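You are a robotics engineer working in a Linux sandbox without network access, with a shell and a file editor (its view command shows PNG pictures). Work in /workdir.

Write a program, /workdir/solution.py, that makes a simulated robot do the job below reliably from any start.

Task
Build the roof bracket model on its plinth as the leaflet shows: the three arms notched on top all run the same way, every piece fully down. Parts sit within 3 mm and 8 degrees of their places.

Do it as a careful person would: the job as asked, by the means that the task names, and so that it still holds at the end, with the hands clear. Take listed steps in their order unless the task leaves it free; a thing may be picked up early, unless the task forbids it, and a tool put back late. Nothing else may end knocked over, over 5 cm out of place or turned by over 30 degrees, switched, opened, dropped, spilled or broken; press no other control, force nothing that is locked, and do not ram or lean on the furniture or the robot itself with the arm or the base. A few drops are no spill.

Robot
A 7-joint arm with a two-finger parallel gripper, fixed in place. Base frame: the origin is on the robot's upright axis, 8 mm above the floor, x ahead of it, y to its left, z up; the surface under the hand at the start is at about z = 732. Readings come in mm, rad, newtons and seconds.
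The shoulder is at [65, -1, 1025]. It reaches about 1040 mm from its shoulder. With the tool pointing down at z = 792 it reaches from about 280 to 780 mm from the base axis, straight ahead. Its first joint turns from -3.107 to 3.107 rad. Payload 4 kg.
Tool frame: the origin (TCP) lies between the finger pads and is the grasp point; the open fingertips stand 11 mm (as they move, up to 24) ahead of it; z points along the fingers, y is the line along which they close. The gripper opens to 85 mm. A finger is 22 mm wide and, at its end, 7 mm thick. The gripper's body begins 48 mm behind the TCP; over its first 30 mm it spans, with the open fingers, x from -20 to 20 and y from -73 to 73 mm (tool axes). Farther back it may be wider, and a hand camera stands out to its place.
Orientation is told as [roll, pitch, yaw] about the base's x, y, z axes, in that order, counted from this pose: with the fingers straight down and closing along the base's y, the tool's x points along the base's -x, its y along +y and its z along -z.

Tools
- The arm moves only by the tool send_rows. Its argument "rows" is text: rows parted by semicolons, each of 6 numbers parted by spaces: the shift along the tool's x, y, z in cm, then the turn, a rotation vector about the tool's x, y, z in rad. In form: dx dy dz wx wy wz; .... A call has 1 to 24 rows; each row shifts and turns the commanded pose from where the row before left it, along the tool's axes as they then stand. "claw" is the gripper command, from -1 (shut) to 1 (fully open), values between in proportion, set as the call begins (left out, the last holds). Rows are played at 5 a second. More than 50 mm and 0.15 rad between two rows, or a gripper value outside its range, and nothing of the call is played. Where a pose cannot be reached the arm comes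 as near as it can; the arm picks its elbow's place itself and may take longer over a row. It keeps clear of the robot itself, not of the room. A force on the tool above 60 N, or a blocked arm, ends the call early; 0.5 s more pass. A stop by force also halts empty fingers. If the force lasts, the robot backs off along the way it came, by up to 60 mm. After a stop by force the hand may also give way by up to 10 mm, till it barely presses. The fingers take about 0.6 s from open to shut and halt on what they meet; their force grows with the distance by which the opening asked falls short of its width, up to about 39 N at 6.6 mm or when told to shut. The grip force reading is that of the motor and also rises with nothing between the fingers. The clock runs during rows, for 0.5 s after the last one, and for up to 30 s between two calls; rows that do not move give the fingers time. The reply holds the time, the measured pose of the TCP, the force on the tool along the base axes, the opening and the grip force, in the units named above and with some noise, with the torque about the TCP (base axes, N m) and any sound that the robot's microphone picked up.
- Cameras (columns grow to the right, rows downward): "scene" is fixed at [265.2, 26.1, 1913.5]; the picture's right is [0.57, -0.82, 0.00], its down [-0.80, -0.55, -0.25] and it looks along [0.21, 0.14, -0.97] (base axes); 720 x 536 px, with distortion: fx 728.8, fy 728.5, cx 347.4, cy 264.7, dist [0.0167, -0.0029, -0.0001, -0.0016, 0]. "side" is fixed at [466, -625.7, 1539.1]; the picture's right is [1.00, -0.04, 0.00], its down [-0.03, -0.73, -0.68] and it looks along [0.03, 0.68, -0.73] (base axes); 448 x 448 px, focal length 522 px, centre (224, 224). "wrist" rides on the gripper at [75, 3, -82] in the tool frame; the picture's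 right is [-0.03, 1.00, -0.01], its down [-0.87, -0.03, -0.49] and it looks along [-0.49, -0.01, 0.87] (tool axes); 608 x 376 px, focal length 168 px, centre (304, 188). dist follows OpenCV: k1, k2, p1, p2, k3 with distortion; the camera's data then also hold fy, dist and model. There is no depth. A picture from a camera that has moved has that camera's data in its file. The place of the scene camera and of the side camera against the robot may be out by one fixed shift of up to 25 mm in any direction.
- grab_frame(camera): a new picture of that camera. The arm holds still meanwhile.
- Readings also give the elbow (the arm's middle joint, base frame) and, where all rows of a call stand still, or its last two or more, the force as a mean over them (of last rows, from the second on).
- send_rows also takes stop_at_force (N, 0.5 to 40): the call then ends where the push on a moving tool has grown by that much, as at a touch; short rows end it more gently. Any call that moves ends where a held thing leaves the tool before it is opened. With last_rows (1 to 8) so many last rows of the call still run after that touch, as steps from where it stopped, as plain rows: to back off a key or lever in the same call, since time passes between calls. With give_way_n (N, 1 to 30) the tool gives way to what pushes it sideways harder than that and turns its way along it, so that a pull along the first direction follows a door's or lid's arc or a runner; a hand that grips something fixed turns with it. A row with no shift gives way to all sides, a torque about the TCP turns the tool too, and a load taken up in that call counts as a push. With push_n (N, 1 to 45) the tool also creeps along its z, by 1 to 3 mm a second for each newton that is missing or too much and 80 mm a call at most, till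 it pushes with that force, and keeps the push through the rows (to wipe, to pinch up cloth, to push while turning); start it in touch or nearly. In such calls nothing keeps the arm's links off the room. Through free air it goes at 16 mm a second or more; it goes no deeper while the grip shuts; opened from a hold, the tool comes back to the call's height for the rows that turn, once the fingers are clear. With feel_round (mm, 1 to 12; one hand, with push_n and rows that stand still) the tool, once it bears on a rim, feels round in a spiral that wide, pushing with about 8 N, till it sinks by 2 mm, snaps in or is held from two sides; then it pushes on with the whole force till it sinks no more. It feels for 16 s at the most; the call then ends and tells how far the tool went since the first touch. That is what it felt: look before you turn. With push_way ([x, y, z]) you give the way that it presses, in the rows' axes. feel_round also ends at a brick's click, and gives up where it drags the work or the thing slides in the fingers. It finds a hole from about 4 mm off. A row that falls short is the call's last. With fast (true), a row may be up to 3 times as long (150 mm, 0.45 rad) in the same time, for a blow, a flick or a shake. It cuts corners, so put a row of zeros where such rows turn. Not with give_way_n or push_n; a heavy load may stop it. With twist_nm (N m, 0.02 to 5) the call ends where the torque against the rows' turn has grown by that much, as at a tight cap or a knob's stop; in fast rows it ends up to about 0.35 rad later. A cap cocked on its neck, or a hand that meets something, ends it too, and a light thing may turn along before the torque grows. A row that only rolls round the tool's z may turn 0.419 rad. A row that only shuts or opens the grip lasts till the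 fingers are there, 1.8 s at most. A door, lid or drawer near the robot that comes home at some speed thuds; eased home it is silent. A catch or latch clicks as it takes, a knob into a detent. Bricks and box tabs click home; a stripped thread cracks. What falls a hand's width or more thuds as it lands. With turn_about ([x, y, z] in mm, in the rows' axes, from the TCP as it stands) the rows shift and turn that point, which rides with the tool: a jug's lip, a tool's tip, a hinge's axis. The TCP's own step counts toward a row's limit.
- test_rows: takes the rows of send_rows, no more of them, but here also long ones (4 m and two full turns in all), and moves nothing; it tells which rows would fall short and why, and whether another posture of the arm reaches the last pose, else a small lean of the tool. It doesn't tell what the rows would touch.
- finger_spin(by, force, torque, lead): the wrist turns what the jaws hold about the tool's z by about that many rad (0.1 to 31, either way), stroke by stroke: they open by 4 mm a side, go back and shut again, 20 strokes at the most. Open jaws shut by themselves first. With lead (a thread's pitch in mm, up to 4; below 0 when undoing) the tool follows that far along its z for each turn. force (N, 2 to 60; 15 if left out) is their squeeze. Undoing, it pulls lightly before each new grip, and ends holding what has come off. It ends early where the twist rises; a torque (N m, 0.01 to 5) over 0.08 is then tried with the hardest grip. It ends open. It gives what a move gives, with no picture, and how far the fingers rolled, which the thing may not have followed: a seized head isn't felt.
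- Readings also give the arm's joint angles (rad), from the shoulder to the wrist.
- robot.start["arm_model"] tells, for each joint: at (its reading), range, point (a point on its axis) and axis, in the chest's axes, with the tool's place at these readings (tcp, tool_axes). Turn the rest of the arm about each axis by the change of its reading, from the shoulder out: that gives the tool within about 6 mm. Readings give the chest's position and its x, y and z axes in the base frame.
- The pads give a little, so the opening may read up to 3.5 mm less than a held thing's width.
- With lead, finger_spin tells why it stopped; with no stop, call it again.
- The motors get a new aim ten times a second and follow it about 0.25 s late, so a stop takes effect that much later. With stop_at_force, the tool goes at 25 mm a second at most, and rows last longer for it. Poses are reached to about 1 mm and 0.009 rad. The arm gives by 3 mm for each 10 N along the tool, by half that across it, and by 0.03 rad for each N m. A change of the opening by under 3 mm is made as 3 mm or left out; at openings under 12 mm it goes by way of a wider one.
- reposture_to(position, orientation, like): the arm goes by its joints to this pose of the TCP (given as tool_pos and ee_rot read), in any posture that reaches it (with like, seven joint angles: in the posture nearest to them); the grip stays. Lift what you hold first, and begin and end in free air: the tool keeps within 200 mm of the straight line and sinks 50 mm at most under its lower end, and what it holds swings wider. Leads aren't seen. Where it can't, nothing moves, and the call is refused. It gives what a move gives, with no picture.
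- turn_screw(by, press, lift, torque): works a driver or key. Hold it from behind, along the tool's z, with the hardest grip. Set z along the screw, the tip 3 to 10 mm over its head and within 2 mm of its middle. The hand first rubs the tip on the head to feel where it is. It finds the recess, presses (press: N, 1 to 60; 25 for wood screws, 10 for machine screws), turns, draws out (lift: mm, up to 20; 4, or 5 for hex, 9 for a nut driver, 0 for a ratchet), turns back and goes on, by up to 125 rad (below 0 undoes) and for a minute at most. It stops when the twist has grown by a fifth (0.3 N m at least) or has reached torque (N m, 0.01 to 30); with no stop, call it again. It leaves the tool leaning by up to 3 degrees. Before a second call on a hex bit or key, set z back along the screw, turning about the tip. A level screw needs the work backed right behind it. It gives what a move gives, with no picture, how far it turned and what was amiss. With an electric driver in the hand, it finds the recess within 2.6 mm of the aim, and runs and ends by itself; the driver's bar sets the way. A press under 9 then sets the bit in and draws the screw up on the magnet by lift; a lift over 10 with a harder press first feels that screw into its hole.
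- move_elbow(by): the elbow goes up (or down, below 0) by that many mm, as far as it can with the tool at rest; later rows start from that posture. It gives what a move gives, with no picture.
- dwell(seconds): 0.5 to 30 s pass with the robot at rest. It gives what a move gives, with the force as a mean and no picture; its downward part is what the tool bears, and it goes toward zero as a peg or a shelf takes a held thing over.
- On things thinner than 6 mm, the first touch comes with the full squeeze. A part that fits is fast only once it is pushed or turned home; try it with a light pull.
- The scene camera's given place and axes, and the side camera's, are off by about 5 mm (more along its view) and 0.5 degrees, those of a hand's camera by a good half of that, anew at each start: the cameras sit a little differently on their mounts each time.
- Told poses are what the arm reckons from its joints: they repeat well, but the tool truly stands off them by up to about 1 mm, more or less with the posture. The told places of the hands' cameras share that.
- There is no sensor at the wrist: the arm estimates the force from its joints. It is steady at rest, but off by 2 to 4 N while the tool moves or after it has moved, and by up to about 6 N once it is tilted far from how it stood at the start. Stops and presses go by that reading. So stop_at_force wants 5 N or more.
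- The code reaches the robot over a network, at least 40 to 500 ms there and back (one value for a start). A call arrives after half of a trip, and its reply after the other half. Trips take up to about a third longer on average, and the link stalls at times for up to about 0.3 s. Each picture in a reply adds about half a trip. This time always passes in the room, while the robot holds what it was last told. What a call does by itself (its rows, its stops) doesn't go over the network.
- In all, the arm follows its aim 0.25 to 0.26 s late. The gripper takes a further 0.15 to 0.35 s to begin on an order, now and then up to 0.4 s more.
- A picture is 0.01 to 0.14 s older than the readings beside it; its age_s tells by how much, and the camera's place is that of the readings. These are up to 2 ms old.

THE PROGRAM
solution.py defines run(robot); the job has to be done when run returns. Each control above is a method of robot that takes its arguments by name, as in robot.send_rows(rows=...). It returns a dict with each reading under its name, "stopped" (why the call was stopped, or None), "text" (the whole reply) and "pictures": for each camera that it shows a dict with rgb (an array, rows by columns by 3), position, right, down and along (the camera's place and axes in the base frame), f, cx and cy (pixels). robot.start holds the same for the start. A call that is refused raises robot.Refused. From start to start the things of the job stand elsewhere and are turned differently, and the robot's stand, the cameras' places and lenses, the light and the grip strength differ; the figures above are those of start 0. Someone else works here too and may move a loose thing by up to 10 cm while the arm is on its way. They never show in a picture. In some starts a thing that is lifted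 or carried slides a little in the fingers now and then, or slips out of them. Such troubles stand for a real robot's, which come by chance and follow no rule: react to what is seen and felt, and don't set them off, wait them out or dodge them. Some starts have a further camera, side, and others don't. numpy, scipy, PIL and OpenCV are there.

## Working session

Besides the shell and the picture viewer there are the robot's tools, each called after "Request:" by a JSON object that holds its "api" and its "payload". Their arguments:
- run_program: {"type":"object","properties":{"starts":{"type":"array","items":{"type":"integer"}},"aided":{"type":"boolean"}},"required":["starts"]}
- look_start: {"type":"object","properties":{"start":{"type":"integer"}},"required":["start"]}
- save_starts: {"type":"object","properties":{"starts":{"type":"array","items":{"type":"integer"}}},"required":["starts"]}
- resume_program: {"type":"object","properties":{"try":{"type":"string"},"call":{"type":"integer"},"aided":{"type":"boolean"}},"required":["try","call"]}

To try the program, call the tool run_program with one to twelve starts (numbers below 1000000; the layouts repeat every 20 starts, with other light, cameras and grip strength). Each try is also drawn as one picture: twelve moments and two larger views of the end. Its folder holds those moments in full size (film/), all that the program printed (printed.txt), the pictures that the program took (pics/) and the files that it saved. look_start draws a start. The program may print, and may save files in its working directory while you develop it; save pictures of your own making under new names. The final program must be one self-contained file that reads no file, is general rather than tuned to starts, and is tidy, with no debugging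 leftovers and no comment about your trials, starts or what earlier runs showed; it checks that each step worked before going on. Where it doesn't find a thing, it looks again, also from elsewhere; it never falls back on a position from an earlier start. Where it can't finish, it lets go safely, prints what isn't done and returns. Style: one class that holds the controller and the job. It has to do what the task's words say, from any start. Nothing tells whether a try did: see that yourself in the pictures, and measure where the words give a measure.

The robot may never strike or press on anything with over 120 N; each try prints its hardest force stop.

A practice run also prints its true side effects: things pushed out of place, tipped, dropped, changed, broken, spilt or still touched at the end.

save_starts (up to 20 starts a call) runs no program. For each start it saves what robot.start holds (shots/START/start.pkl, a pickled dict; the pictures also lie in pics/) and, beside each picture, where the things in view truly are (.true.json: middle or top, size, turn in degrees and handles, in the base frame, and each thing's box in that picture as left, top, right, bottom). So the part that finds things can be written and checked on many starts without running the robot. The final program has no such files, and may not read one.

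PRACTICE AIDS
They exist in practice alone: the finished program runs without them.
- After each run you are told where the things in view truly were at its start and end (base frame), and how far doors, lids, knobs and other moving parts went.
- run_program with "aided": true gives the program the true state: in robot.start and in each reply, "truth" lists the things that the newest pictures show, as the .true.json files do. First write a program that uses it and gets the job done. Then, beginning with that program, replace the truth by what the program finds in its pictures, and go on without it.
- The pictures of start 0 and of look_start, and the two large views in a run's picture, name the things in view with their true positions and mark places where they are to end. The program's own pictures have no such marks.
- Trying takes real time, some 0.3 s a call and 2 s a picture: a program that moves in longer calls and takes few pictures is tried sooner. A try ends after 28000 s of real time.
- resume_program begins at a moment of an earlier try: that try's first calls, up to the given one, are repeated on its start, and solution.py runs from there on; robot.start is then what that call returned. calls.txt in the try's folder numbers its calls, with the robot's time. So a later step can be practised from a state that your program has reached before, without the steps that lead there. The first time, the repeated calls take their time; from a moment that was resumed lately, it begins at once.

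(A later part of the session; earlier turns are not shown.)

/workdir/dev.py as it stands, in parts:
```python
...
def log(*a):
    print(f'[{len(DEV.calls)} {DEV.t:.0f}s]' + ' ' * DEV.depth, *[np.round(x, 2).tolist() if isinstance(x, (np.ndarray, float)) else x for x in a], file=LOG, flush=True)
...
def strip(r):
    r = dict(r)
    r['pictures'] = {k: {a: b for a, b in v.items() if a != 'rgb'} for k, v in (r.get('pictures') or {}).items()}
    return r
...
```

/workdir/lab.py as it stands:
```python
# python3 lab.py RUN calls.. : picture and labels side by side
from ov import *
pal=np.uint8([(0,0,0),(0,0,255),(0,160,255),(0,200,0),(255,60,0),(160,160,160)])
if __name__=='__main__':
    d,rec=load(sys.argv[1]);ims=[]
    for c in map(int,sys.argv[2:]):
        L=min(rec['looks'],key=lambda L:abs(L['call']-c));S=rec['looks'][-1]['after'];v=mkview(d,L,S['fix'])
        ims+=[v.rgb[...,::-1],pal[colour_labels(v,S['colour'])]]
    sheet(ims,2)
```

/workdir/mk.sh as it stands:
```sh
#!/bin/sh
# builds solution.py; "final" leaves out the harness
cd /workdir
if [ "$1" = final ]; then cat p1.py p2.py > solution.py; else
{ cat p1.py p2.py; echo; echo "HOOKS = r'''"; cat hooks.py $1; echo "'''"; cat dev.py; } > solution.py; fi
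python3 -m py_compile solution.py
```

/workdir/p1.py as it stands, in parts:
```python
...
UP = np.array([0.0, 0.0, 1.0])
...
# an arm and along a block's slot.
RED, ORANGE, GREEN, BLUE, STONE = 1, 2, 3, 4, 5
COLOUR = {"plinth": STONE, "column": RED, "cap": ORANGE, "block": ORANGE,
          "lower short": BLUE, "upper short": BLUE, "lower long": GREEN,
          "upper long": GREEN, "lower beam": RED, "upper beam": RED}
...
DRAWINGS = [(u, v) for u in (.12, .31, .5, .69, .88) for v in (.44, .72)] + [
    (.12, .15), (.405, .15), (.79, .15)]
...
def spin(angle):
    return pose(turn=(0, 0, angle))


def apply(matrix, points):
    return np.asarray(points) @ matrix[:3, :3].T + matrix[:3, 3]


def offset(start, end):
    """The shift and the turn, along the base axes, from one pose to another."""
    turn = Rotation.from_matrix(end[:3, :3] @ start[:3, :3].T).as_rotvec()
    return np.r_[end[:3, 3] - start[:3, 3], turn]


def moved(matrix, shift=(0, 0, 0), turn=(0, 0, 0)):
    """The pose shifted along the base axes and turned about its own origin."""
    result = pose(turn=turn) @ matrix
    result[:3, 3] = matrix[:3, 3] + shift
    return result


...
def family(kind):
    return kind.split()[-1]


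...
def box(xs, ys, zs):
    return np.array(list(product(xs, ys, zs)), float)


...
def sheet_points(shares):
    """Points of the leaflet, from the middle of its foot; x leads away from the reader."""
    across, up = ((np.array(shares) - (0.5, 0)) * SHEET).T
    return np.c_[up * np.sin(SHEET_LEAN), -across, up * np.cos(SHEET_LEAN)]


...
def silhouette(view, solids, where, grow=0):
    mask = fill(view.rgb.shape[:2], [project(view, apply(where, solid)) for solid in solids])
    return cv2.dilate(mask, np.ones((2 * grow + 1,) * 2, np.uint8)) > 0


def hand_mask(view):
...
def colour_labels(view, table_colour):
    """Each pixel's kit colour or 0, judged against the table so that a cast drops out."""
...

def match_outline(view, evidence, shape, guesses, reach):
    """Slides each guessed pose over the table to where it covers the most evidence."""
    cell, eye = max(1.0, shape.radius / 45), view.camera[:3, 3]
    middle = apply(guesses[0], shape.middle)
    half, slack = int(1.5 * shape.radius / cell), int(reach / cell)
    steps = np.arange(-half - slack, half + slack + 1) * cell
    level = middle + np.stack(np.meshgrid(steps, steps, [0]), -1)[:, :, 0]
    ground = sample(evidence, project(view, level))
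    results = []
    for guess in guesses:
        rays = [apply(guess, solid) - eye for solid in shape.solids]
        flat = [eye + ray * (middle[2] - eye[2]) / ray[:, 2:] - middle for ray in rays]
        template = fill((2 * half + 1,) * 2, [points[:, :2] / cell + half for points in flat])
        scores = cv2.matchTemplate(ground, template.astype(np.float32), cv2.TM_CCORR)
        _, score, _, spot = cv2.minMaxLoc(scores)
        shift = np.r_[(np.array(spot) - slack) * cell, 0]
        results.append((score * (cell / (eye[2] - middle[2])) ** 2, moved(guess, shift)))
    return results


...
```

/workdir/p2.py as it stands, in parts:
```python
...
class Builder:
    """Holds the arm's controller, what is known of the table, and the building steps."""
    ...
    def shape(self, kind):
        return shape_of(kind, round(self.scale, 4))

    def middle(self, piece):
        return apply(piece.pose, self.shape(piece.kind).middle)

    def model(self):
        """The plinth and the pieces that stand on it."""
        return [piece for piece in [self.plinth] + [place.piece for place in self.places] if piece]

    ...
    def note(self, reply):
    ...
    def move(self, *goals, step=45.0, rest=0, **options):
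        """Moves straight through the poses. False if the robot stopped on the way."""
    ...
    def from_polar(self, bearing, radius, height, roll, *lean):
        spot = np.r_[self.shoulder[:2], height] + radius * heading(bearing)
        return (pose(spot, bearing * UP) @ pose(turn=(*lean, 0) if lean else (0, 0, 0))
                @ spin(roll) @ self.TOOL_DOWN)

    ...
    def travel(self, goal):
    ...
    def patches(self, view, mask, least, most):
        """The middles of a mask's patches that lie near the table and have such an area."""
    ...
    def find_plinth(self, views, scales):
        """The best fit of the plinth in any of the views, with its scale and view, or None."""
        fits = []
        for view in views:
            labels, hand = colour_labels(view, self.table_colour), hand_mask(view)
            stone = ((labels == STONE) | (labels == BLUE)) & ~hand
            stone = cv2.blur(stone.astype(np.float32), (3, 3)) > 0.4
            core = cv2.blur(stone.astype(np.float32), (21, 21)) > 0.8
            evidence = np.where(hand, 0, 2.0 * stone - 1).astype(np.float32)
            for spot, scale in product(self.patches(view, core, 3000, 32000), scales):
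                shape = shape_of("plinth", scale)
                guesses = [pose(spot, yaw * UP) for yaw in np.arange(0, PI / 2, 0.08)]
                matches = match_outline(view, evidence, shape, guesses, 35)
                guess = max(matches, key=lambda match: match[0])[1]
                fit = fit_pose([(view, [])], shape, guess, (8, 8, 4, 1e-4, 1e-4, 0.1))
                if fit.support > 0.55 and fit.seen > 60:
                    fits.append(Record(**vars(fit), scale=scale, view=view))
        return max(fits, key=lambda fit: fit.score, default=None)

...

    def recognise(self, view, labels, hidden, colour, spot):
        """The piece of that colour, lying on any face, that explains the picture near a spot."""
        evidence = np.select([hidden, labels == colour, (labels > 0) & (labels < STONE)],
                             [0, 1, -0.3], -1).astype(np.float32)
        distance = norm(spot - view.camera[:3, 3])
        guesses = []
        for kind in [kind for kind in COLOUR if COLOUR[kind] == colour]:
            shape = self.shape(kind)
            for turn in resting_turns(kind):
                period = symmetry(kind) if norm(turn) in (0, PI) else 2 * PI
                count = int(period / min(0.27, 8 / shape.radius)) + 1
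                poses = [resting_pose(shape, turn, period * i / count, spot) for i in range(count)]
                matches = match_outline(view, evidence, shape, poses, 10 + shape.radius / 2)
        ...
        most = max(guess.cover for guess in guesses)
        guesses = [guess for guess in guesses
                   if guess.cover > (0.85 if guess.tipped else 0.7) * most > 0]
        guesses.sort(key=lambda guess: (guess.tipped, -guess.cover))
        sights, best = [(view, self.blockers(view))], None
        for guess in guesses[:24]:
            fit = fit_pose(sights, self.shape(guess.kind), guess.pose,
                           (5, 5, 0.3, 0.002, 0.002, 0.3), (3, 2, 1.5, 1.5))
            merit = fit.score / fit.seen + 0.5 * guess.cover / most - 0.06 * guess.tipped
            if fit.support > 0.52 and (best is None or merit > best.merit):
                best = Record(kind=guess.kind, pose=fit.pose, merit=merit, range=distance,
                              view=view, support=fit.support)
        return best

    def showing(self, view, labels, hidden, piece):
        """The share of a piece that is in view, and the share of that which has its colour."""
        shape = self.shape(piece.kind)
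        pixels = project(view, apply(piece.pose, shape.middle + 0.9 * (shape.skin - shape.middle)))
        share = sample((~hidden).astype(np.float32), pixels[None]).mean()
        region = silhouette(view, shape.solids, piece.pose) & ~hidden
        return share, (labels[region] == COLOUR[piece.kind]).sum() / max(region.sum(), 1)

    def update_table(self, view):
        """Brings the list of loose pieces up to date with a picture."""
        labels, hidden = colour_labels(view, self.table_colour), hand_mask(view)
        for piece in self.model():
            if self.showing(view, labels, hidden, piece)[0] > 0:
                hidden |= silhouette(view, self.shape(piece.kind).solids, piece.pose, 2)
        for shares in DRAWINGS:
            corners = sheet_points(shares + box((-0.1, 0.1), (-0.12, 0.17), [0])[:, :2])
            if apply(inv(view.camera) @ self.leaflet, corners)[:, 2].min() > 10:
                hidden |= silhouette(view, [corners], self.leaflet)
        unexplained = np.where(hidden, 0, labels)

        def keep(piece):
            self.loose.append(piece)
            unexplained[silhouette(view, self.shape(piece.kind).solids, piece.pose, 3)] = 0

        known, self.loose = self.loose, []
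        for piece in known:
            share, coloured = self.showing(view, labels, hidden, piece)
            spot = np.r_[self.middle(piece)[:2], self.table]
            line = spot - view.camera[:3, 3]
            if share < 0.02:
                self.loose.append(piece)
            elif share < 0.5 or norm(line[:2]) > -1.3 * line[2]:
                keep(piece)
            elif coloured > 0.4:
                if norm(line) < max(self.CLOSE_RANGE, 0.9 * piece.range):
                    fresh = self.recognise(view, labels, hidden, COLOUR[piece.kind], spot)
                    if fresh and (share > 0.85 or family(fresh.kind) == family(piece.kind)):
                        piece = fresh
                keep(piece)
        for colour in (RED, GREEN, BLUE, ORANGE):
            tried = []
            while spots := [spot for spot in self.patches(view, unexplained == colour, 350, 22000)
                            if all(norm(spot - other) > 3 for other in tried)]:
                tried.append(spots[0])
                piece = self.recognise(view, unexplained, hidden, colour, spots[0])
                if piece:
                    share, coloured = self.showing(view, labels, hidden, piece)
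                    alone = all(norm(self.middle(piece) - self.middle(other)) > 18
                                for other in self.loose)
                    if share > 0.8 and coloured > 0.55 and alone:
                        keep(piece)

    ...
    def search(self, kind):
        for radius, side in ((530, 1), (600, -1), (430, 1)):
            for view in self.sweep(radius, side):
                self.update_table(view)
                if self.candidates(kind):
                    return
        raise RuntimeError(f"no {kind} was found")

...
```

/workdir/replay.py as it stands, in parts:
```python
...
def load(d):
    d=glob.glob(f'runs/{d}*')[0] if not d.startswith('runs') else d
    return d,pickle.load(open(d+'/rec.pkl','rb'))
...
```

View /workdir/v/a.png

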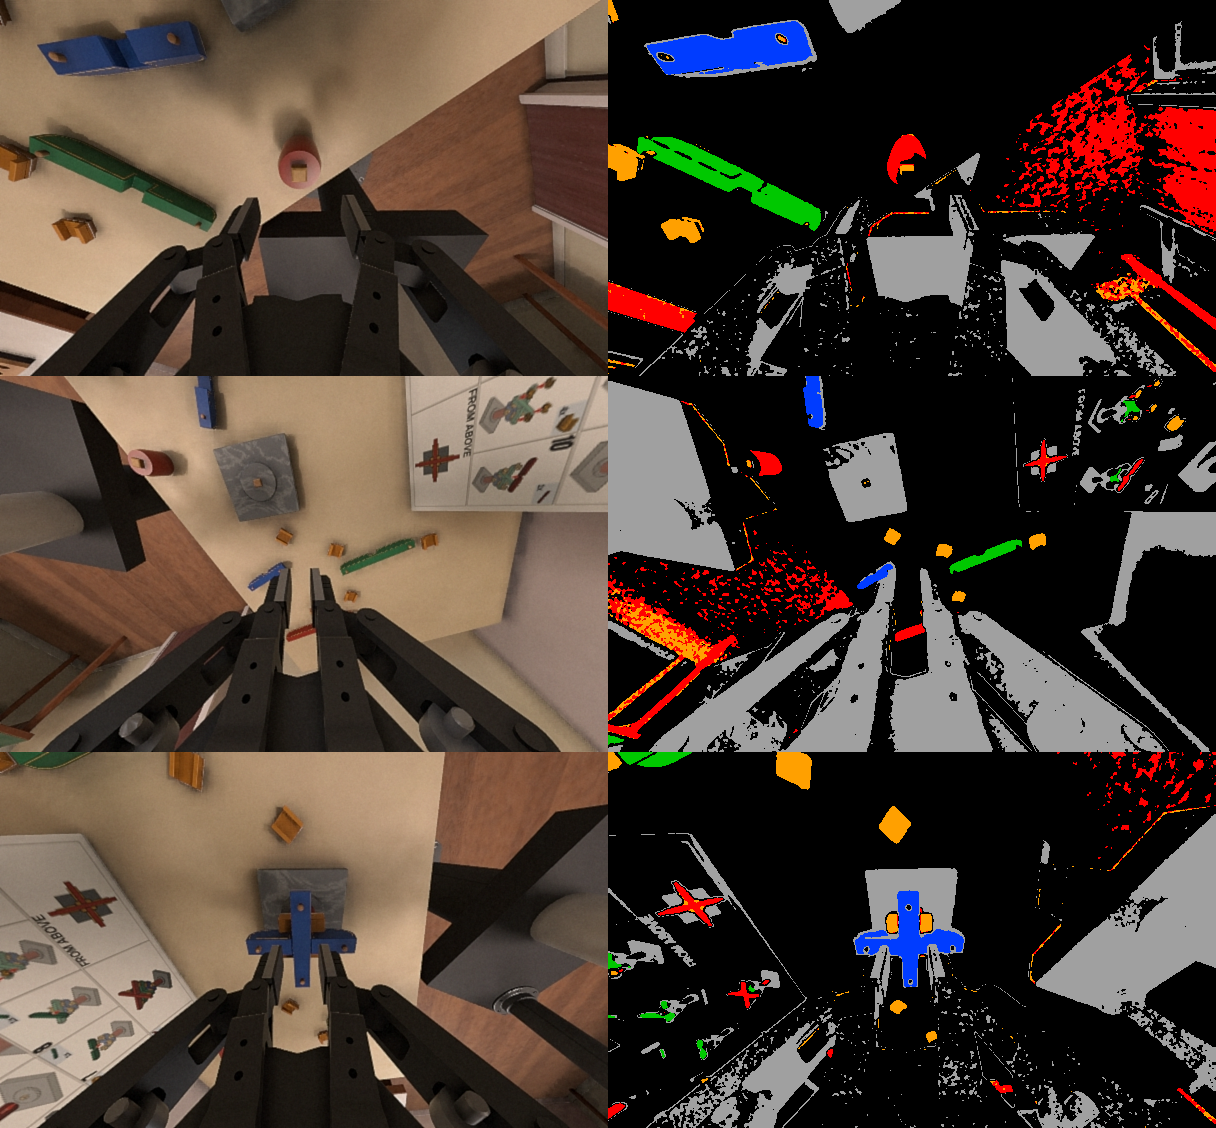

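```bash
cd /workdir && cat > ed.py <<'E'
import re
def sub(f,a,b,n=1):
    s=open(f).read();assert s.count(a)>=1,('missing',a[:60]);assert n==0 or s.count(a)==n,('count',s.count(a),a[:60]);open(f,'w').write(s.replace(a,b))
def span(s,name):
    m=re.search(r'^((?: *@.*\n)*)( *)def '+name+r'\(',s,re.M);assert m,name;ind=len(m.group(2))
    e=re.search(r'\n\n+(?= {0,%d}\S)|\Z'%ind,s[m.end():]);return m.start(),m.end()+e.start()
def put(f,name,new):
    "replaces a def by new text (may hold several defs; empty deletes)"
    s=open(f).read();a,b=span(s,name);new=new.strip('\n')
    open(f,'w').write(s[:a]+new+s[b:] if new else s[:a]+s[b:].lstrip('\n'))
def show(f,*names):
    s=open(f).read()
    for n in names:a,b=span(s,n);print(s[a:b]+'\n')
if __name__=='__main__':
    import sys
    for n in sys.argv[1:]:show('p2.py' if 'def '+n+'(' in open('p2.py').read() else 'p1.py',n)
E
python3 - <<'E'
from ed import *
sub('p1.py','RED, ORANGE, GREEN, BLUE, STONE = 1, 2, 3, 4, 5','RED, GREEN, BLUE, ORANGE, STONE, TABLE = range(6)')
put('p1.py','colour_labels','''
def colour_maps(view, table_colour):
    """How much each pixel has of each colour, judged against the table so that a cast drops out."""
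    image = cv2.GaussianBlur(view.rgb.astype(np.float32), (0, 0), 0.8) / table_colour
    red, green, blue = np.moveaxis(image, 2, 0)
    bright = image.max(2)
    warm, yellow = red - (green + blue) / 2, 0.866 * (green - blue)
    hue, strength = np.degrees(np.arctan2(yellow, warm)), np.hypot(warm, yellow) / (bright + 0.05)

    def tint(first, last, pale, full):
        within = (hue - first) % 360 < last - first
        return within * np.clip((strength - pale) / (full - pale), 0, 1)

    return np.array([tint(-70, 22, 0.06, 0.24), tint(100, 195, 0.06, 0.2),
                     tint(195, 275, 0.18, 0.36), tint(22, 70, 0.14, 0.26),
                     tint(185, 280, 0.02, 0.07) * (bright < 0.95),
                     (strength < 0.13) & (bright > 0.35)], np.float32)
''')
sub('p2.py','''            labels, hand = colour_labels(view, self.table_colour), hand_mask(view)
            stone = ((labels == STONE) | (labels == BLUE)) & ~hand
            stone = cv2.blur(stone.astype(np.float32), (3, 3)) > 0.4
''','''            hand = hand_mask(view)
            stone = cv2.blur(colour_maps(view, self.table_colour)[STONE] * ~hand, (3, 3)) > 0.6
''')
sub('p2.py','def recognise(self, view, labels, hidden, colour, spot):','def recognise(self, view, colours, hidden, colour, spot):')
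sub('p2.py','''        evidence = np.select([hidden, labels == colour, (labels > 0) & (labels < STONE)],
                             [0, 1, -0.3], -1).astype(np.float32)
''','''        evidence = (np.maximum(2 * colours[colour], 0.7 * colours[:STONE].max(0)) - 1) * ~hidden
''')
sub('p2.py','merit = fit.score / fit.seen + 0.5','merit = fit.support + 0.5')
sub('p2.py','def showing(self, view, labels, hidden, piece):','def showing(self, view, colours, hidden, piece):')
sub('p2.py','(labels[region] == COLOUR[piece.kind]).sum()','colours[COLOUR[piece.kind]][region].sum()')
put('p2.py','update_table','''
    def update_table(self, view):
        """Brings the list of loose pieces up to date with a picture."""
        colours, hidden = colour_maps(view, self.table_colour), hand_mask(view)
        for piece in self.model():
            if self.showing(view, colours, hidden, piece)[0] > 0:
                hidden |= silhouette(view, self.shape(piece.kind).solids, piece.pose, 2)
        for shares in DRAWINGS:
            corners = sheet_points(shares + box((-0.1, 0.1), (-0.12, 0.17), [0])[:, :2])
            if apply(inv(view.camera) @ self.leaflet, corners)[:, 2].min() > 10:
                hidden |= silhouette(view, [corners], self.leaflet)
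        explained = hidden.copy()

        def keep(piece):
            self.loose.append(piece)
            explained[silhouette(view, self.shape(piece.kind).solids, piece.pose, 3)] = True

        known, self.loose = self.loose, []
        for piece in known:
            share, coloured = self.showing(view, colours, hidden, piece)
            spot = np.r_[self.middle(piece)[:2], self.table]
            line = spot - view.camera[:3, 3]
            if share < 0.02:
                self.loose.append(piece)
            elif share < 0.5 or norm(line[:2]) > -1.3 * line[2]:
                keep(piece)
            elif coloured > 0.35:
                if norm(line) < max(self.CLOSE_RANGE, 0.9 * piece.range):
                    fresh = self.recognise(view, colours, hidden, COLOUR[piece.kind], spot)
                    if fresh and (share > 0.85 or family(fresh.kind) == family(piece.kind)):
                        piece = fresh
                keep(piece)
        for colour in (RED, GREEN, BLUE, ORANGE):
            tried, tinted = [], surrounded(colours[colour] > 0.9, colours[TABLE])
            while spots := [spot for spot in self.patches(view, tinted & ~explained, 300, 22000)
                            if all(norm(spot - other) > 3 for other in tried)]:
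                tried.append(spots[0])
                piece = self.recognise(view, colours * ~explained, hidden, colour, spots[0])
                if piece:
                    share, coloured = self.showing(view, colours, hidden, piece)
                    alone = all(norm(self.middle(piece) - self.middle(other)) > 18
                                for other in self.loose)
                    if share > 0.8 and coloured > 0.5 and alone:
                        keep(piece)
''')
sub('p1.py','''def match_outline(''','''def surrounded(mask, background):
    """Those patches of a mask that have some of the background round them."""
    count, labels = cv2.connectedComponents(mask.astype(np.uint8))
    rim = cv2.dilate(labels.astype(np.float32), np.ones((9, 9)))[~mask].astype(int)
    enough = np.bincount(rim, background[~mask], count) > 0.12 * np.bincount(rim, minlength=count)
    return mask & enough[labels]


def match_outline(''')
sub('lab.py',"pal[colour_labels(v,S['colour'])]","np.clip(np.einsum('kij,kc->ijc',colour_maps(v,S['colour']),pal),0,255).astype(np.uint8)")
sub('lab.py',"pal=np.uint8([(0,0,0),(0,0,255),(0,160,255),(0,200,0),(255,60,0),(160,160,160)])","pal=np.float32([(0,0,255),(0,200,0),(255,0,0),(0,160,255),(90,90,90),(0,30,30)])")
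E
./mk.sh
```

```text
(no output)
```

Request:
{"api": "run_program", "payload": {"starts": [0], "aided": true}}

```text
start 0: the program ran to its end; ended at 941 s after 545 calls; force stops 0; side effects: none; picture: runs/012_start0/film.png
truly, at the start (base frame, mm): stone plinth middle [481.0, 167.0, 752.0], turned -66.0 degrees; model column middle [288.0, 152.0, 763.0], turned -90.0 degrees; large cap block middle [696.0, -135.0, 748.0], turned -39.0 degrees; lower short arm middle [378.0, 287.0, 749.0], turned -83.0 degrees; upper short arm middle [523.0, -52.0, 749.0], turned 49.0 degrees; small bearing block middle [185.0, 462.0, 743.0], turned 165.0 degrees; small bearing block middle [285.0, 470.0, 743.0], turned -44.0 degrees; small bearing block middle [415.0, 394.0, 743.0], turned 163.0 degrees; small bearing block middle [482.0, 454.0, 743.0], turned -100.0 degrees; lower long arm middle [253.0, 339.0, 749.0], turned -127.0 degrees; upper long arm middle [774.0, 67.0, 749.0], turned -140.0 degrees; small bearing block middle [881.0, 134.0, 743.0], turned 130.0 degrees; small bearing block middle [547.0, 65.0, 743.0], turned -18.0 degrees; small bearing block middle [674.0, 59.0, 743.0], turned -89.0 degrees; small bearing block middle [763.0, -68.0, 743.0], turned -86.0 degrees; lower roof beam middle [507.0, 673.0, 746.0], turned 113.0 degrees
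truly, at the end (base frame, mm): stone plinth middle [481.0, 167.0, 752.0], turned -66.0 degrees; model column middle [480.0, 166.0, 794.0], turned -66.0 degrees; large cap block middle [480.0, 167.0, 830.0], turned 24.0 degrees; lower short arm middle [481.0, 167.0, 851.0], turned -156.0 degrees; upper short arm middle [480.0, 167.0, 851.0], turned -66.0 degrees; small bearing block middle [449.0, 237.0, 910.0], turned 114.0 degrees; small bearing block middle [462.0, 209.0, 871.0], turned -66.0 degrees; small bearing block middle [439.0, 149.0, 871.0], turned -156.0 degrees; small bearing block middle [498.0, 126.0, 871.0], turned 114.0 degrees; lower long arm middle [479.0, 167.0, 890.0], turned -156.0 degrees; upper long arm middle [479.0, 168.0, 890.0], turned 114.0 degrees; small bearing block middle [510.0, 98.0, 910.0], turned 114.0 degrees; small bearing block middle [522.0, 186.0, 871.0], turned 24.0 degrees; small bearing block middle [549.0, 197.0, 910.0], turned -156.0 degrees; small bearing block middle [425.0, 142.0, 910.0], turned 24.0 degrees; lower roof beam middle [479.0, 166.0, 925.0], turned 24.0 degrees
Setback: the block stuck 4 mm above its seat.
Setback: the block stuck 3 mm above its seat.
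Setback: the block stuck 3 mm above its seat.
Missing: []
```

```bash
cd /workdir && ls runs/012_start0/film; grep -n "put_on list" runs/012_start0/log.txt | cut -c1-30 | tr '\n' ' '; echo; grep -E "put_on|at release|inspected|!!|shift_piece|search|look_at" runs/012_start0/log.txt | grep -v "put_on list"| cut -c1-150 | tail -36
```

```text
00_0s.png
01_39s.png
02_79s.png
03_125s.png
04_169s.png
05_241s.png
06_301s.png
07_415s.png
08_515s.png
09_711s.png
10_830s.png
11_941s.png
49:[99 238s] put_on list1 64:[120 270s] put_on list1 79:[141 302s] put_on list1 94:[162 334s] put_on list1 109:[183 368s] put_on list4 123:[204 400s] put_on list3 139:[229 440s] put_on list3 153:[250 470s] put_on list2 168:[275 511s] put_on list1 182:[296 541s] put_on list1 197:[317 575s] put_on list1 212:[338 611s] put_on list4 226:[359 645s] put_on list3 250:[399 711s] put_on list2 265:[424 748s] put_on list2 280:[449 785s] put_on list2 295:[473 825s] put_on list1 318:[511 884s] put_on list1 333:[532 919s] put_on list1 
[192 381s]  at release [45.76 0.58 128.19 | -0.14 0.18 179.82] [1.7, -0.5, 0.0] T[small beari [0.3, -0.2, -0.4] y-0.0 t0]
[196 385s]  inspected [-0.25 0.75 0.00 | -0.00 0.00 -0.29] nominal z 127.61 T[small beari [-0.3, -0.3, -1.0] y-0.1 t0]
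[214 415s]  !! put_on the block stuck 4 mm above its seat
[217 422s]  at release [-126.18 170.96 -0.33 | -0.38 0.02 -1.32] [2.2, -0.3, -2.7] T[small beari [0.7, -0.0, -0.9] y-0.2 t0]
[238 453s]  at release [-45.85 1.51 128.00 | 0.39 0.63 179.81] [2.3, -0.3, -1.9] T[small beari [0.4, 0.2, -0.6] y-0.0 t0]
[242 457s]  inspected [0.29 -1.69 0.00 | 0.00 0.00 0.34] nominal z 127.61 T[small beari [0.5, 0.4, -1.0] y0.5 t0]
[260 487s]  at release [0.23 -44.49 127.90 | 0.11 0.10 -91.38] [1.8, 0.8, -2.2] T[small beari [0.2, -0.0, -0.7] y-0.2 t0]
[264 490s]  inspected [-1.11 0.64 0.00 | 0.00 0.00 -0.59] nominal z 127.61 T[small beari [0.5, 0.4, -1.0] y0.6 t0]
[284 525s]  at release [0.34 46.96 127.92 | -0.05 0.05 89.61] [1.3, 0.9, -0.9] T[small beari [-0.1, 0.5, -0.7] y-0.2 t0]
[288 528s]  inspected [0.77 0.08 0.00 | -0.00 0.00 -1.05] nominal z 127.61 T[small beari [-0.1, -0.4, -1.0] y-0.9 t0]
[305 557s]  at release [0.20 0.76 140.27 | 0.11 0.39 -0.26] [1.8, 0.5, -0.2] T[lower long  [-0.2, -0.7, -1.0] y-0.1 t0]
[309 562s]  inspected [0.74 0.73 0.00 | -0.00 -0.00 -0.19] nominal z 139.89 T[lower long  [0.2, -0.5, -1.3] y-0.0 t0]
[326 592s]  at release [0.75 1.06 140.25 | 0.04 0.29 -89.63] [1.8, -0.3, -1.5] T[lower long  [0.1, -0.3, -1.0] y0.5 t0]
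[330 596s]  inspected [1.19 -1.44 0.00 | -0.00 -0.00 0.41] nominal z 139.89 T[lower long  [0.7, 0.2, -1.3] y0.6 t0]
[347 624s]  at release [77.96 0.59 168.15 | -0.39 -0.34 -0.06] [2.3, 0.6, 2.3] T[small beari [0.6, -0.0, -0.5] y0.1 t1]
[351 629s]  inspected [-0.80 0.73 0.00 | 0.00 0.00 -0.20] nominal z 166.36 T[small beari [-0.2, -0.2, -1.3] y-0.0 t0]
[368 660s]  at release [-74.83 0.95 167.26 | -0.32 -0.00 179.95] [0.3, -0.2, 0.0] T[small beari [0.1, -0.2, -0.4] y0.1 t0]
[372 664s]  inspected [-0.62 -1.10 0.00 | -0.00 0.00 -0.59] nominal z 166.36 T[small beari [-13.1, -6.2, -1.3] y0.6 t0]
[372 664s] look_at [881.4 133.7 742.4]
[374 668s] shift_piece block(882.1,133.9,732.2 y130.5 t0.0)
[385 689s]   at release [188.77 -140.86 0.32 | -0.26 -0.10 88.64] [0.1, -0.4, -1.4] T[small beari [0.7, 0.2, -0.3] y-0.2 t0]
[409 725s]  !! put_on the block stuck 3 mm above its seat
[412 732s]  at release [-31.25 -209.61 0.01 | 0.09 0.19 88.40] [0.3, 0.2, -0.3] T[small beari [0.1, -0.5, -0.6] y-0.5 t0]
[434 762s]  !! put_on the block stuck 3 mm above its seat
[437 770s]  at release [-30.54 -210.03 0.09 | -0.32 0.05 88.13] [1.3, -0.3, -1.1] T[small beari [-0.2, -0.6, -0.5] y0.3 t0]
[458 798s]  at release [-1.31 -74.42 168.58 | 0.13 0.31 89.00] [1.5, -1.7, 0.9] T[small beari [0.1, -0.9, -1.0] y0.2 t0]
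[462 802s]  inspected [-1.78 -1.81 0.00 | 0.00 0.00 -1.63] nominal z 166.36 T[small beari [0.4, 0.4, -1.3] y1.5 t0]
[482 838s]  at release [0.09 78.17 166.81 | -0.28 -0.33 89.93] [1.6, 0.2, -0.5] T[small beari [-0.1, 0.8, -0.8] y0.1 t0]
[486 842s]  inspected [1.74 0.25 0.00 | -0.00 0.00 -1.09] nominal z 166.36 T[small beari [-0.1, 0.0, -1.3] y-0.9 t0]
[486 842s] look_at [507.8 673.7 745.3]
[488 847s] shift_piece lower beam(508.7,671.0,732.1 y113.1 t0.1)
[499 868s]   at release [132.66 327.12 -1.17 | 0.08 0.11 66.10] [0.3, 0.4, -0.5] T[lower roof  [0.1, 0.3, -1.9] y0.2 t0]
[520 900s]  at release [-0.44 0.62 179.29 | -0.16 0.19 0.09] [0.8, -1.9, -1.9] T[lower roof  [0.2, -0.1, -0.4] y0.2 t0]
[524 904s]  inspected [-1.38 0.30 0.00 | 0.00 -0.00 0.18] nominal z 178.65 T[lower roof  [0.4, 0.2, -1.0] y0.3 t0]
[541 937s]  at release [-1.66 0.48 179.25 | 0.20 0.01 -90.56] [1.7, 0.0, -1.3] T[lower roof  [0.1, 0.2, -0.4] y-0.4 t0]
[545 940s]  inspected [0.42 1.22 0.00 | -0.00 0.00 -0.53] nominal z 178.65 T[lower roof  [0.5, 0.4, -1.0] y-0.4 t0]
```

View /workdir/runs/012_start0/film.png

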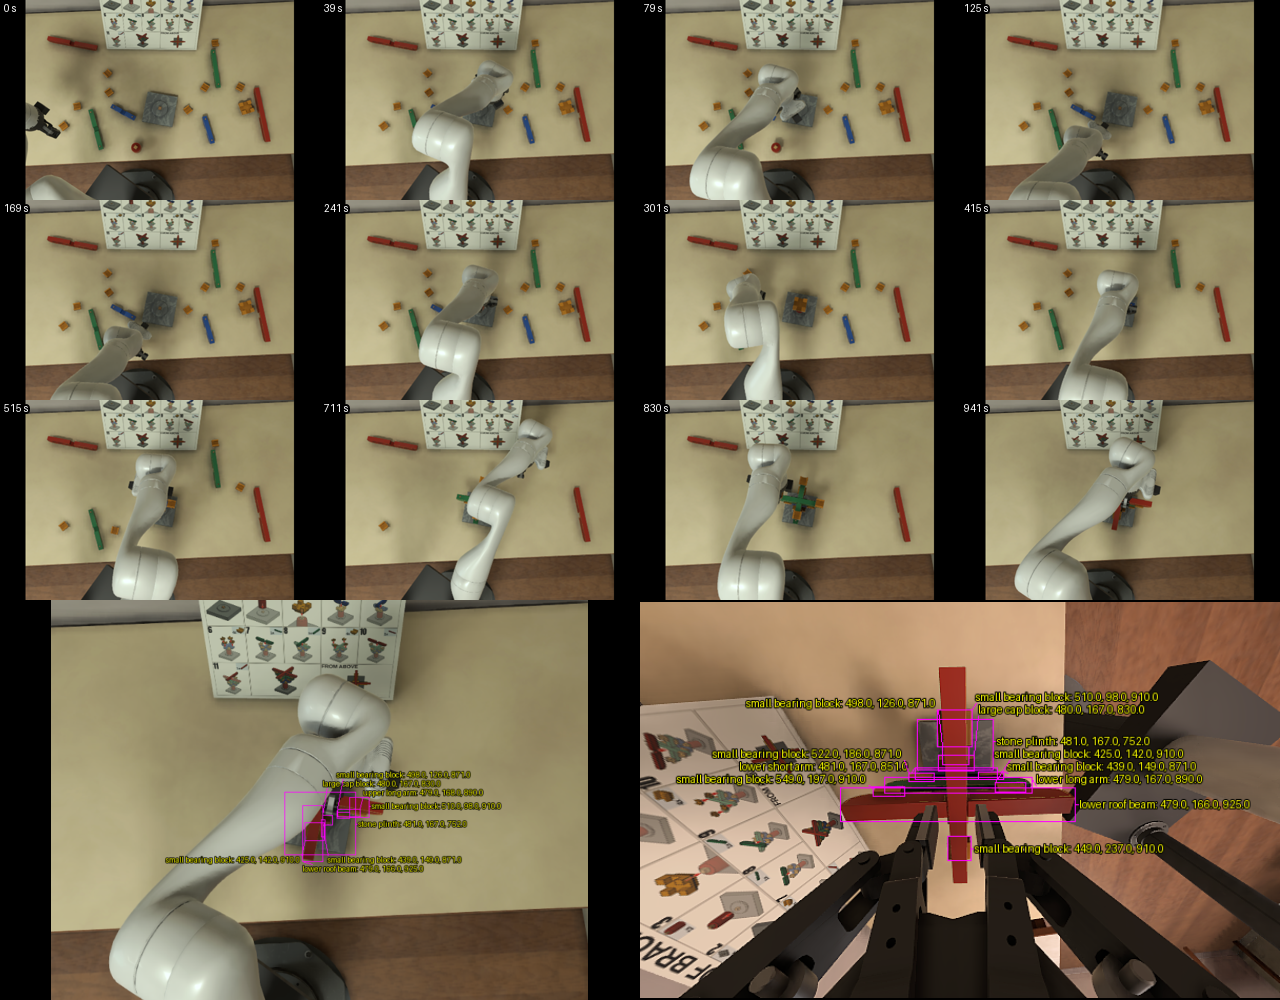

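```bash
cd /workdir && cat > calls.py <<'E'
# python3 calls.py RUN from to : calls with the things that moved
from replay import *
d,rec=load(sys.argv[1]);a,b=int(sys.argv[2]),int(sys.argv[3]);last=None
for i,(n,k,r) in enumerate(rec['calls'],1):
    if isinstance(r,str):
        if a<=i<=b:print(i,n,r)
        continue
    T=[(t['name'][:11],*map(int,t['centre']),int(t['yaw']),t['tilt']) for t in r.get('truth') or []]
    if a<=i<=b:
        kk={x:(round(y,2) if isinstance(y,float) else y) for x,y in k.items() if x not in('rows','camera')}
        print(i,n[:5],len(k.get('rows','').split(';')),kk,*[r.get(x,'') for x in('t','tool_pos','wrist_force','grip_width')],(r.get('stopped') or '')[:30],[t for t in T if last and t not in last][:6])
    last=T or last
E
python3 calls.py 012 362 373; python3 calls.py 012 210 214;  python3 calls.py 012 405 409; sed -n 20,48p runs/012_start0/log.txt | cut -c1-150; python3 ov.py 012 3 2 crop=150,60,460,300 361 364 372 206 209 404
```

```text
362 send_ 1 {} 651.5 [411.9, 136.4, 960.5] [1.5, -1.2, -1.5] 30.3  [('small beari', 412, 136, 941, 24, 0)]
363 send_ 5 {'stop_at_force': 7} 653.4 [411.2, 136.3, 943.9] [1.4, -0.1, -1.6] 30.3  [('small beari', 411, 136, 925, 24, 0)]
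364 grab_ 1 {}      []
365 send_ 2 {'stop_at_force': 7} 655.0 [411.3, 136.3, 941.4] [1.8, 0.4, -1.1] 30.3  [('small beari', 411, 136, 922, 24, 0)]
366 send_ 2 {'stop_at_force': 7} 656.2 [410.3, 137.2, 937.8] [1.5, 0.1, -2.2] 30.3  [('small beari', 411, 137, 919, 24, 1)]
367 send_ 2 {'stop_at_force': 7} 657.5 [411.7, 135.9, 936.6] [0.9, -0.3, -2.1] 30.3  [('small beari', 412, 136, 917, 24, 1)]
368 send_ 8 {'stop_at_force': 6} 659.8 [411.6, 136.6, 929.4] [0.3, -0.2, 0.0] 30.3  [('large cap b', 480, 166, 832, 24, 5), ('lower short', 478, 166, 852, -156, 6), ('upper short', 478, 166, 852, -66, 5), ('small beari', 457, 207, 872, -66, 5), ('small beari', 435, 148, 868, -156, 6), ('small beari', 494, 124, 873, 114, 5)]
369 send_ 1 {'claw': -0.1} 661.6 [411.7, 136.6, 929.2] [1.3, 0.4, -2.3] 38.4  [('model colum', 480, 166, 794, -66, 0), ('large cap b', 480, 167, 830, 24, 0), ('lower short', 481, 167, 851, -156, 0), ('upper short', 480, 167, 851, -66, 0), ('small beari', 462, 209, 871, -66, 0), ('small beari', 439, 149, 871, -156, 0)]
370 send_ 3 {} 662.9 [411.7, 136.5, 954.3] [2.3, -0.4, -2.1] 38.4  []
371 send_ 1 {} 663.9 [411.4, 135.6, 989.0] [1.2, -0.1, -2.8] 38.4  []
372 grab_ 1 {}      []
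373 send_ 16 {} 668.5 [846.6, 121.6, 814.2] [0.7, -1.7, -1.8] 38.4  []
210 send_ 2 {'stop_at_force': 7} 408.2 [439.9, 148.6, 901.7] [0.2, 0.1, -1.9] 30.3  [('small beari', 439, 148, 883, -155, 0)]
211 send_ 2 {'stop_at_force': 7} 409.4 [438.7, 149.3, 898.2] [0.8, 1.1, -0.8] 30.3  [('small beari', 438, 149, 880, -156, 1)]
212 send_ 2 {'stop_at_force': 7} 410.5 [439.8, 148.4, 897.0] [1.0, 0.0, -1.9] 30.3  [('small beari', 439, 148, 879, -156, 0)]
213 send_ 8 {'stop_at_force': 6} 413.1 [439.7, 149.1, 892.7] [0.7, -0.4, 0.4] 30.3 stopped in row 8: the force on [('large cap b', 481, 167, 831, 24, 1), ('lower short', 481, 167, 852, -156, 4), ('upper short', 480, 167, 852, -66, 3), ('small beari', 521, 185, 876, 24, 4), ('small beari', 439, 149, 874, -156, 0)]
214 send_ 4 {} 414.7 [439.8, 149.0, 922.3] [1.2, 0.1, -3.2] 30.3  [('large cap b', 481, 167, 830, 24, 0), ('lower short', 481, 167, 851, -156, 0), ('upper short', 481, 168, 851, -66, 0), ('small beari', 523, 186, 871, 24, 0), ('small beari', 439, 149, 904, -156, 0)]
405 send_ 2 {'stop_at_force': 7} 718.7 [509.7, 101.3, 939.6] [1.5, 0.0, -1.1] 30.3  [('small beari', 510, 101, 921, 113, 0)]
406 send_ 2 {'stop_at_force': 7} 719.9 [509.3, 99.4, 937.1] [1.7, -0.2, -0.9] 30.3  [('small beari', 509, 99, 919, 113, 0)]
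407 send_ 2 {'stop_at_force': 7} 721.1 [509.1, 99.4, 935.0] [1.3, -0.6, -1.6] 30.3  [('small beari', 509, 99, 917, 113, 0)]
408 send_ 8 {'stop_at_force': 6} 723.5 [510.1, 98.8, 930.1] [2.2, -2.6, 1.8] 30.3  [('lower short', 481, 167, 851, -156, 1), ('upper short', 481, 166, 852, -66, 4), ('small beari', 463, 207, 875, -66, 4), ('small beari', 439, 150, 871, -156, 1), ('small beari', 499, 124, 869, 114, 4), ('lower long ', 479, 168, 890, -156, 1)]
409 send_ 4 {} 725.1 [509.8, 99.9, 958.9] [0.9, 0.2, -2.6] 30.3  [('lower short', 481, 167, 851, -156, 0), ('upper short', 480, 167, 851, -66, 0), ('small beari', 462, 209, 871, -66, 0), ('small beari', 439, 149, 871, -156, 0), ('small beari', 498, 125, 871, 114, 0), ('lower long ', 479, 167, 890, -156, 0)]
[39 58s]   upper short(523.4,-52.7,732.2 y48.9 t0.0) sup 0.95 rng 405 T[upper short [0.4, -0.7, -0.2] y-0.1 t0]
[39 58s]   cap(696.9,-135.3,732.2 y50.5 t0.0) sup 0.79 rng 440 T[large cap b [0.9, -0.3, -0.8] y-0.5 t0]
[39 58s]   block(763.0,-68.0,732.2 y94.0 t0.0) sup 0.8 rng 435 T[small beari [-0.0, -0.0, -0.6] y-0.0 t0]
[39 58s]   upper beam(710.4,-204.1,732.2 y41.1 t0.0) sup 0.84 rng 414 T?
[39 58s] pick column(289.0,152.1,732.3 y91.0 t0.0) column(289.0,152.1,775.1 y1.0 t180.0)
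[42 83s] not picked
[42 83s] search column
[45 92s]  raise_elbow
[48 95s] pick column(288.7,152.8,732.2 y8.1 t0.0) column(288.7,152.8,775.1 y8.1 t180.0)
[51 106s] not picked
[51 106s] search column
[54 115s] pick column(289.2,152.3,732.2 y-0.2 t0.0) column(289.2,152.3,775.1 y-0.2 t180.0)
[58 126s] not picked
[58 126s] search column
[62 136s] pick column(289.2,152.4,732.2 y0.2 t0.0) column(289.2,152.4,775.1 y0.2 t180.0)
[66 148s] not picked
[66 148s] search column
[70 158s] pick column(289.3,152.5,732.2 y0.6 t0.0) column(289.3,152.5,775.1 y0.6 t180.0)
[74 170s] not picked
[74 170s] search column
[78 180s] pick column(289.0,152.5,732.2 y40.9 t0.0) column(289.0,152.5,775.1 y40.9 t180.0)
[81 189s] not picked
[81 189s] search column
[84 198s] pick column(288.9,152.5,732.2 y29.0 t0.0) column(288.9,152.5,775.1 y29.0 t180.0)
[87 208s] not picked
[87 208s] search column
[90 216s] pick column(289.1,152.6,732.2 y84.7 t0.0) column(289.1,152.6,775.1 y-5.3 t180.0)
[97 234s]  lowered True [0.56 -0.03 -0.46 | -0.29 0.11 0.26] [3.1, 0.8, -0.7]
[99 238s] picked w 41.5 exp 41.59 grip [0.10 0.64 -0.66 | 0.11 -0.18 0.26] q3 0.21
```

View /workdir/v/a.png

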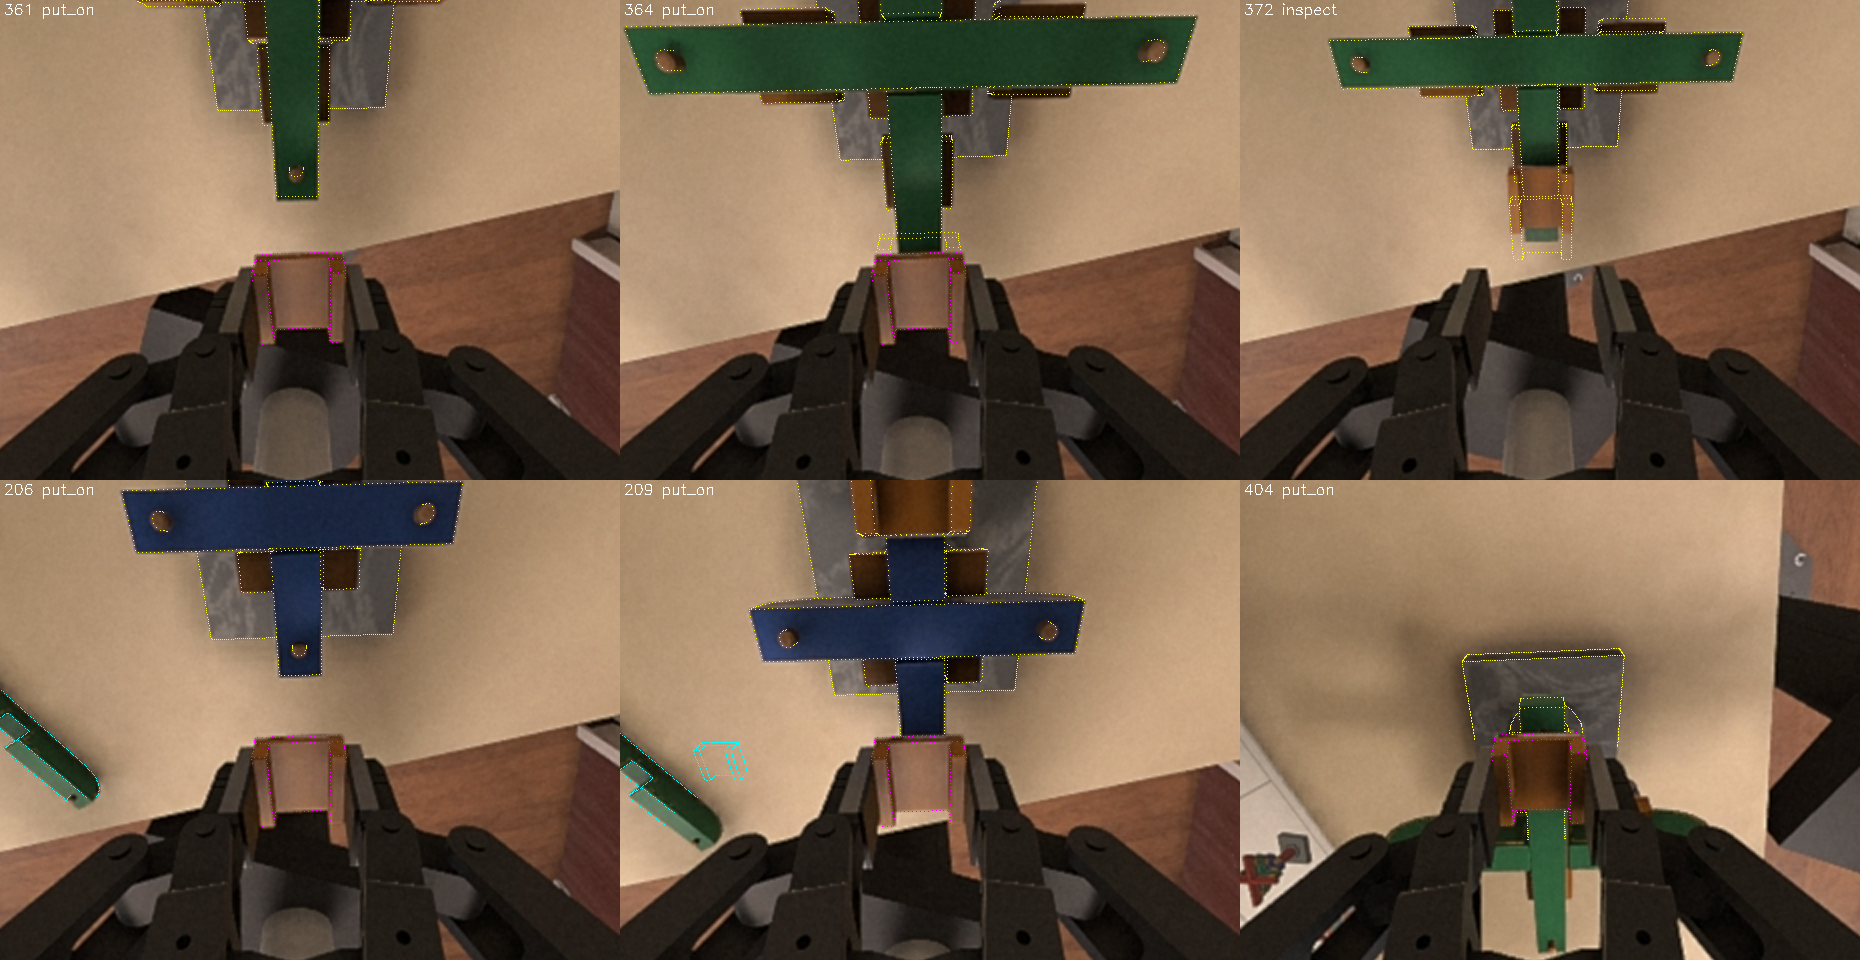

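```bash
cd /workdir && cat > e1.py <<'E'
def exp(b):
    G = b.from_polar(0.35, 420, 950, 0.3)
    b.travel(G)
    R = spin(0.35)[:3, :3]
    def st(tag):
        log(tag, 'cmd', offset(G, b.aim)[:3] @ R, 'err', offset(b.aim, b.tool)[:3] @ R, np.round(offset(b.aim, b.tool)[3:] @ R * 1000))
    st('arrive')
    for i in range(4):
        b.note(b.robot.dwell(seconds=1)); st('dwell')
    for i in range(3):
        b.move(b.aim); st('still')
    for ax in (1, 0, 2):
        for s in [1] * 8 + [-1] * 10:
            b.move(moved(b.aim, 0.3 * s * R[:, ax])); st(f'ax{ax}')
    for side in ((30, 0, 0), (-30, 0, 0), (0, 30, 0), (0, -30, 0)):
        b.move(moved(G, R @ side + 30 * UP)); b.move(moved(G, 30 * UP)); st(f'from {side}')
        b.move(moved(G, 12 * UP), step=5); st('down')
        for i in range(4):
            b.move(moved(b.aim, -3 * UP), step=1); st('down')
Builder.run = exp
E
./mk.sh e1.py
```

```text
(no output)
```

Request:
{"api": "run_program", "payload": {"starts": [0], "aided": true}}

```text
start 0: the program ran to its end; ended at 112 s after 92 calls; force stops 0; side effects: none; picture: runs/013_start0/film.png
truly, at the start (base frame, mm): stone plinth middle [481.0, 167.0, 752.0], turned -66.0 degrees; model column middle [288.0, 152.0, 763.0], turned -90.0 degrees; large cap block middle [696.0, -135.0, 748.0], turned -39.0 degrees; lower short arm middle [378.0, 287.0, 749.0], turned -83.0 degrees; upper short arm middle [523.0, -52.0, 749.0], turned 49.0 degrees; small bearing block middle [185.0, 462.0, 743.0], turned 165.0 degrees; small bearing block middle [285.0, 470.0, 743.0], turned -44.0 degrees; small bearing block middle [415.0, 394.0, 743.0], turned 163.0 degrees; small bearing block middle [482.0, 454.0, 743.0], turned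 -100.0 degrees; lower long arm middle [253.0, 339.0, 749.0], turned -127.0 degrees; upper long arm middle [774.0, 67.0, 749.0], turned -140.0 degrees; small bearing block middle [881.0, 134.0, 743.0], turned 130.0 degrees; small bearing block middle [547.0, 65.0, 743.0], turned -18.0 degrees; small bearing block middle [674.0, 59.0, 743.0], turned -89.0 degrees; small bearing block middle [763.0, -68.0, 743.0], turned -86.0 degrees; lower roof beam middle [507.0, 673.0, 746.0], turned 113.0 degrees
truly, at the end (base frame, mm): stone plinth middle [481.0, 167.0, 752.0], turned -66.0 degrees; model column middle [288.0, 152.0, 763.0], turned -90.0 degrees; large cap block middle [696.0, -135.0, 748.0], turned -39.0 degrees; lower short arm middle [378.0, 287.0, 749.0], turned -83.0 degrees; upper short arm middle [523.0, -52.0, 749.0], turned 49.0 degrees; small bearing block middle [185.0, 462.0, 743.0], turned 165.0 degrees; small bearing block middle [285.0, 470.0, 743.0], turned -44.0 degrees; small bearing block middle [415.0, 394.0, 743.0], turned 163.0 degrees; small bearing block middle [482.0, 454.0, 743.0], turned -100.0 degrees; lower long arm middle [253.0, 339.0, 749.0], turned -127.0 degrees; upper long arm middle [774.0, 67.0, 749.0], turned -140.0 degrees; small bearing block middle [881.0, 134.0, 743.0], turned 130.0 degrees; small bearing block middle [547.0, 65.0, 743.0], turned -18.0 degrees; small bearing block middle [674.0, 59.0, 743.0], turned -89.0 degrees; small bearing block middle [763.0, -68.0, 743.0], turned -86.0 degrees; lower roof beam middle [507.0, 673.0, 746.0], turned 113.0 degrees
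```

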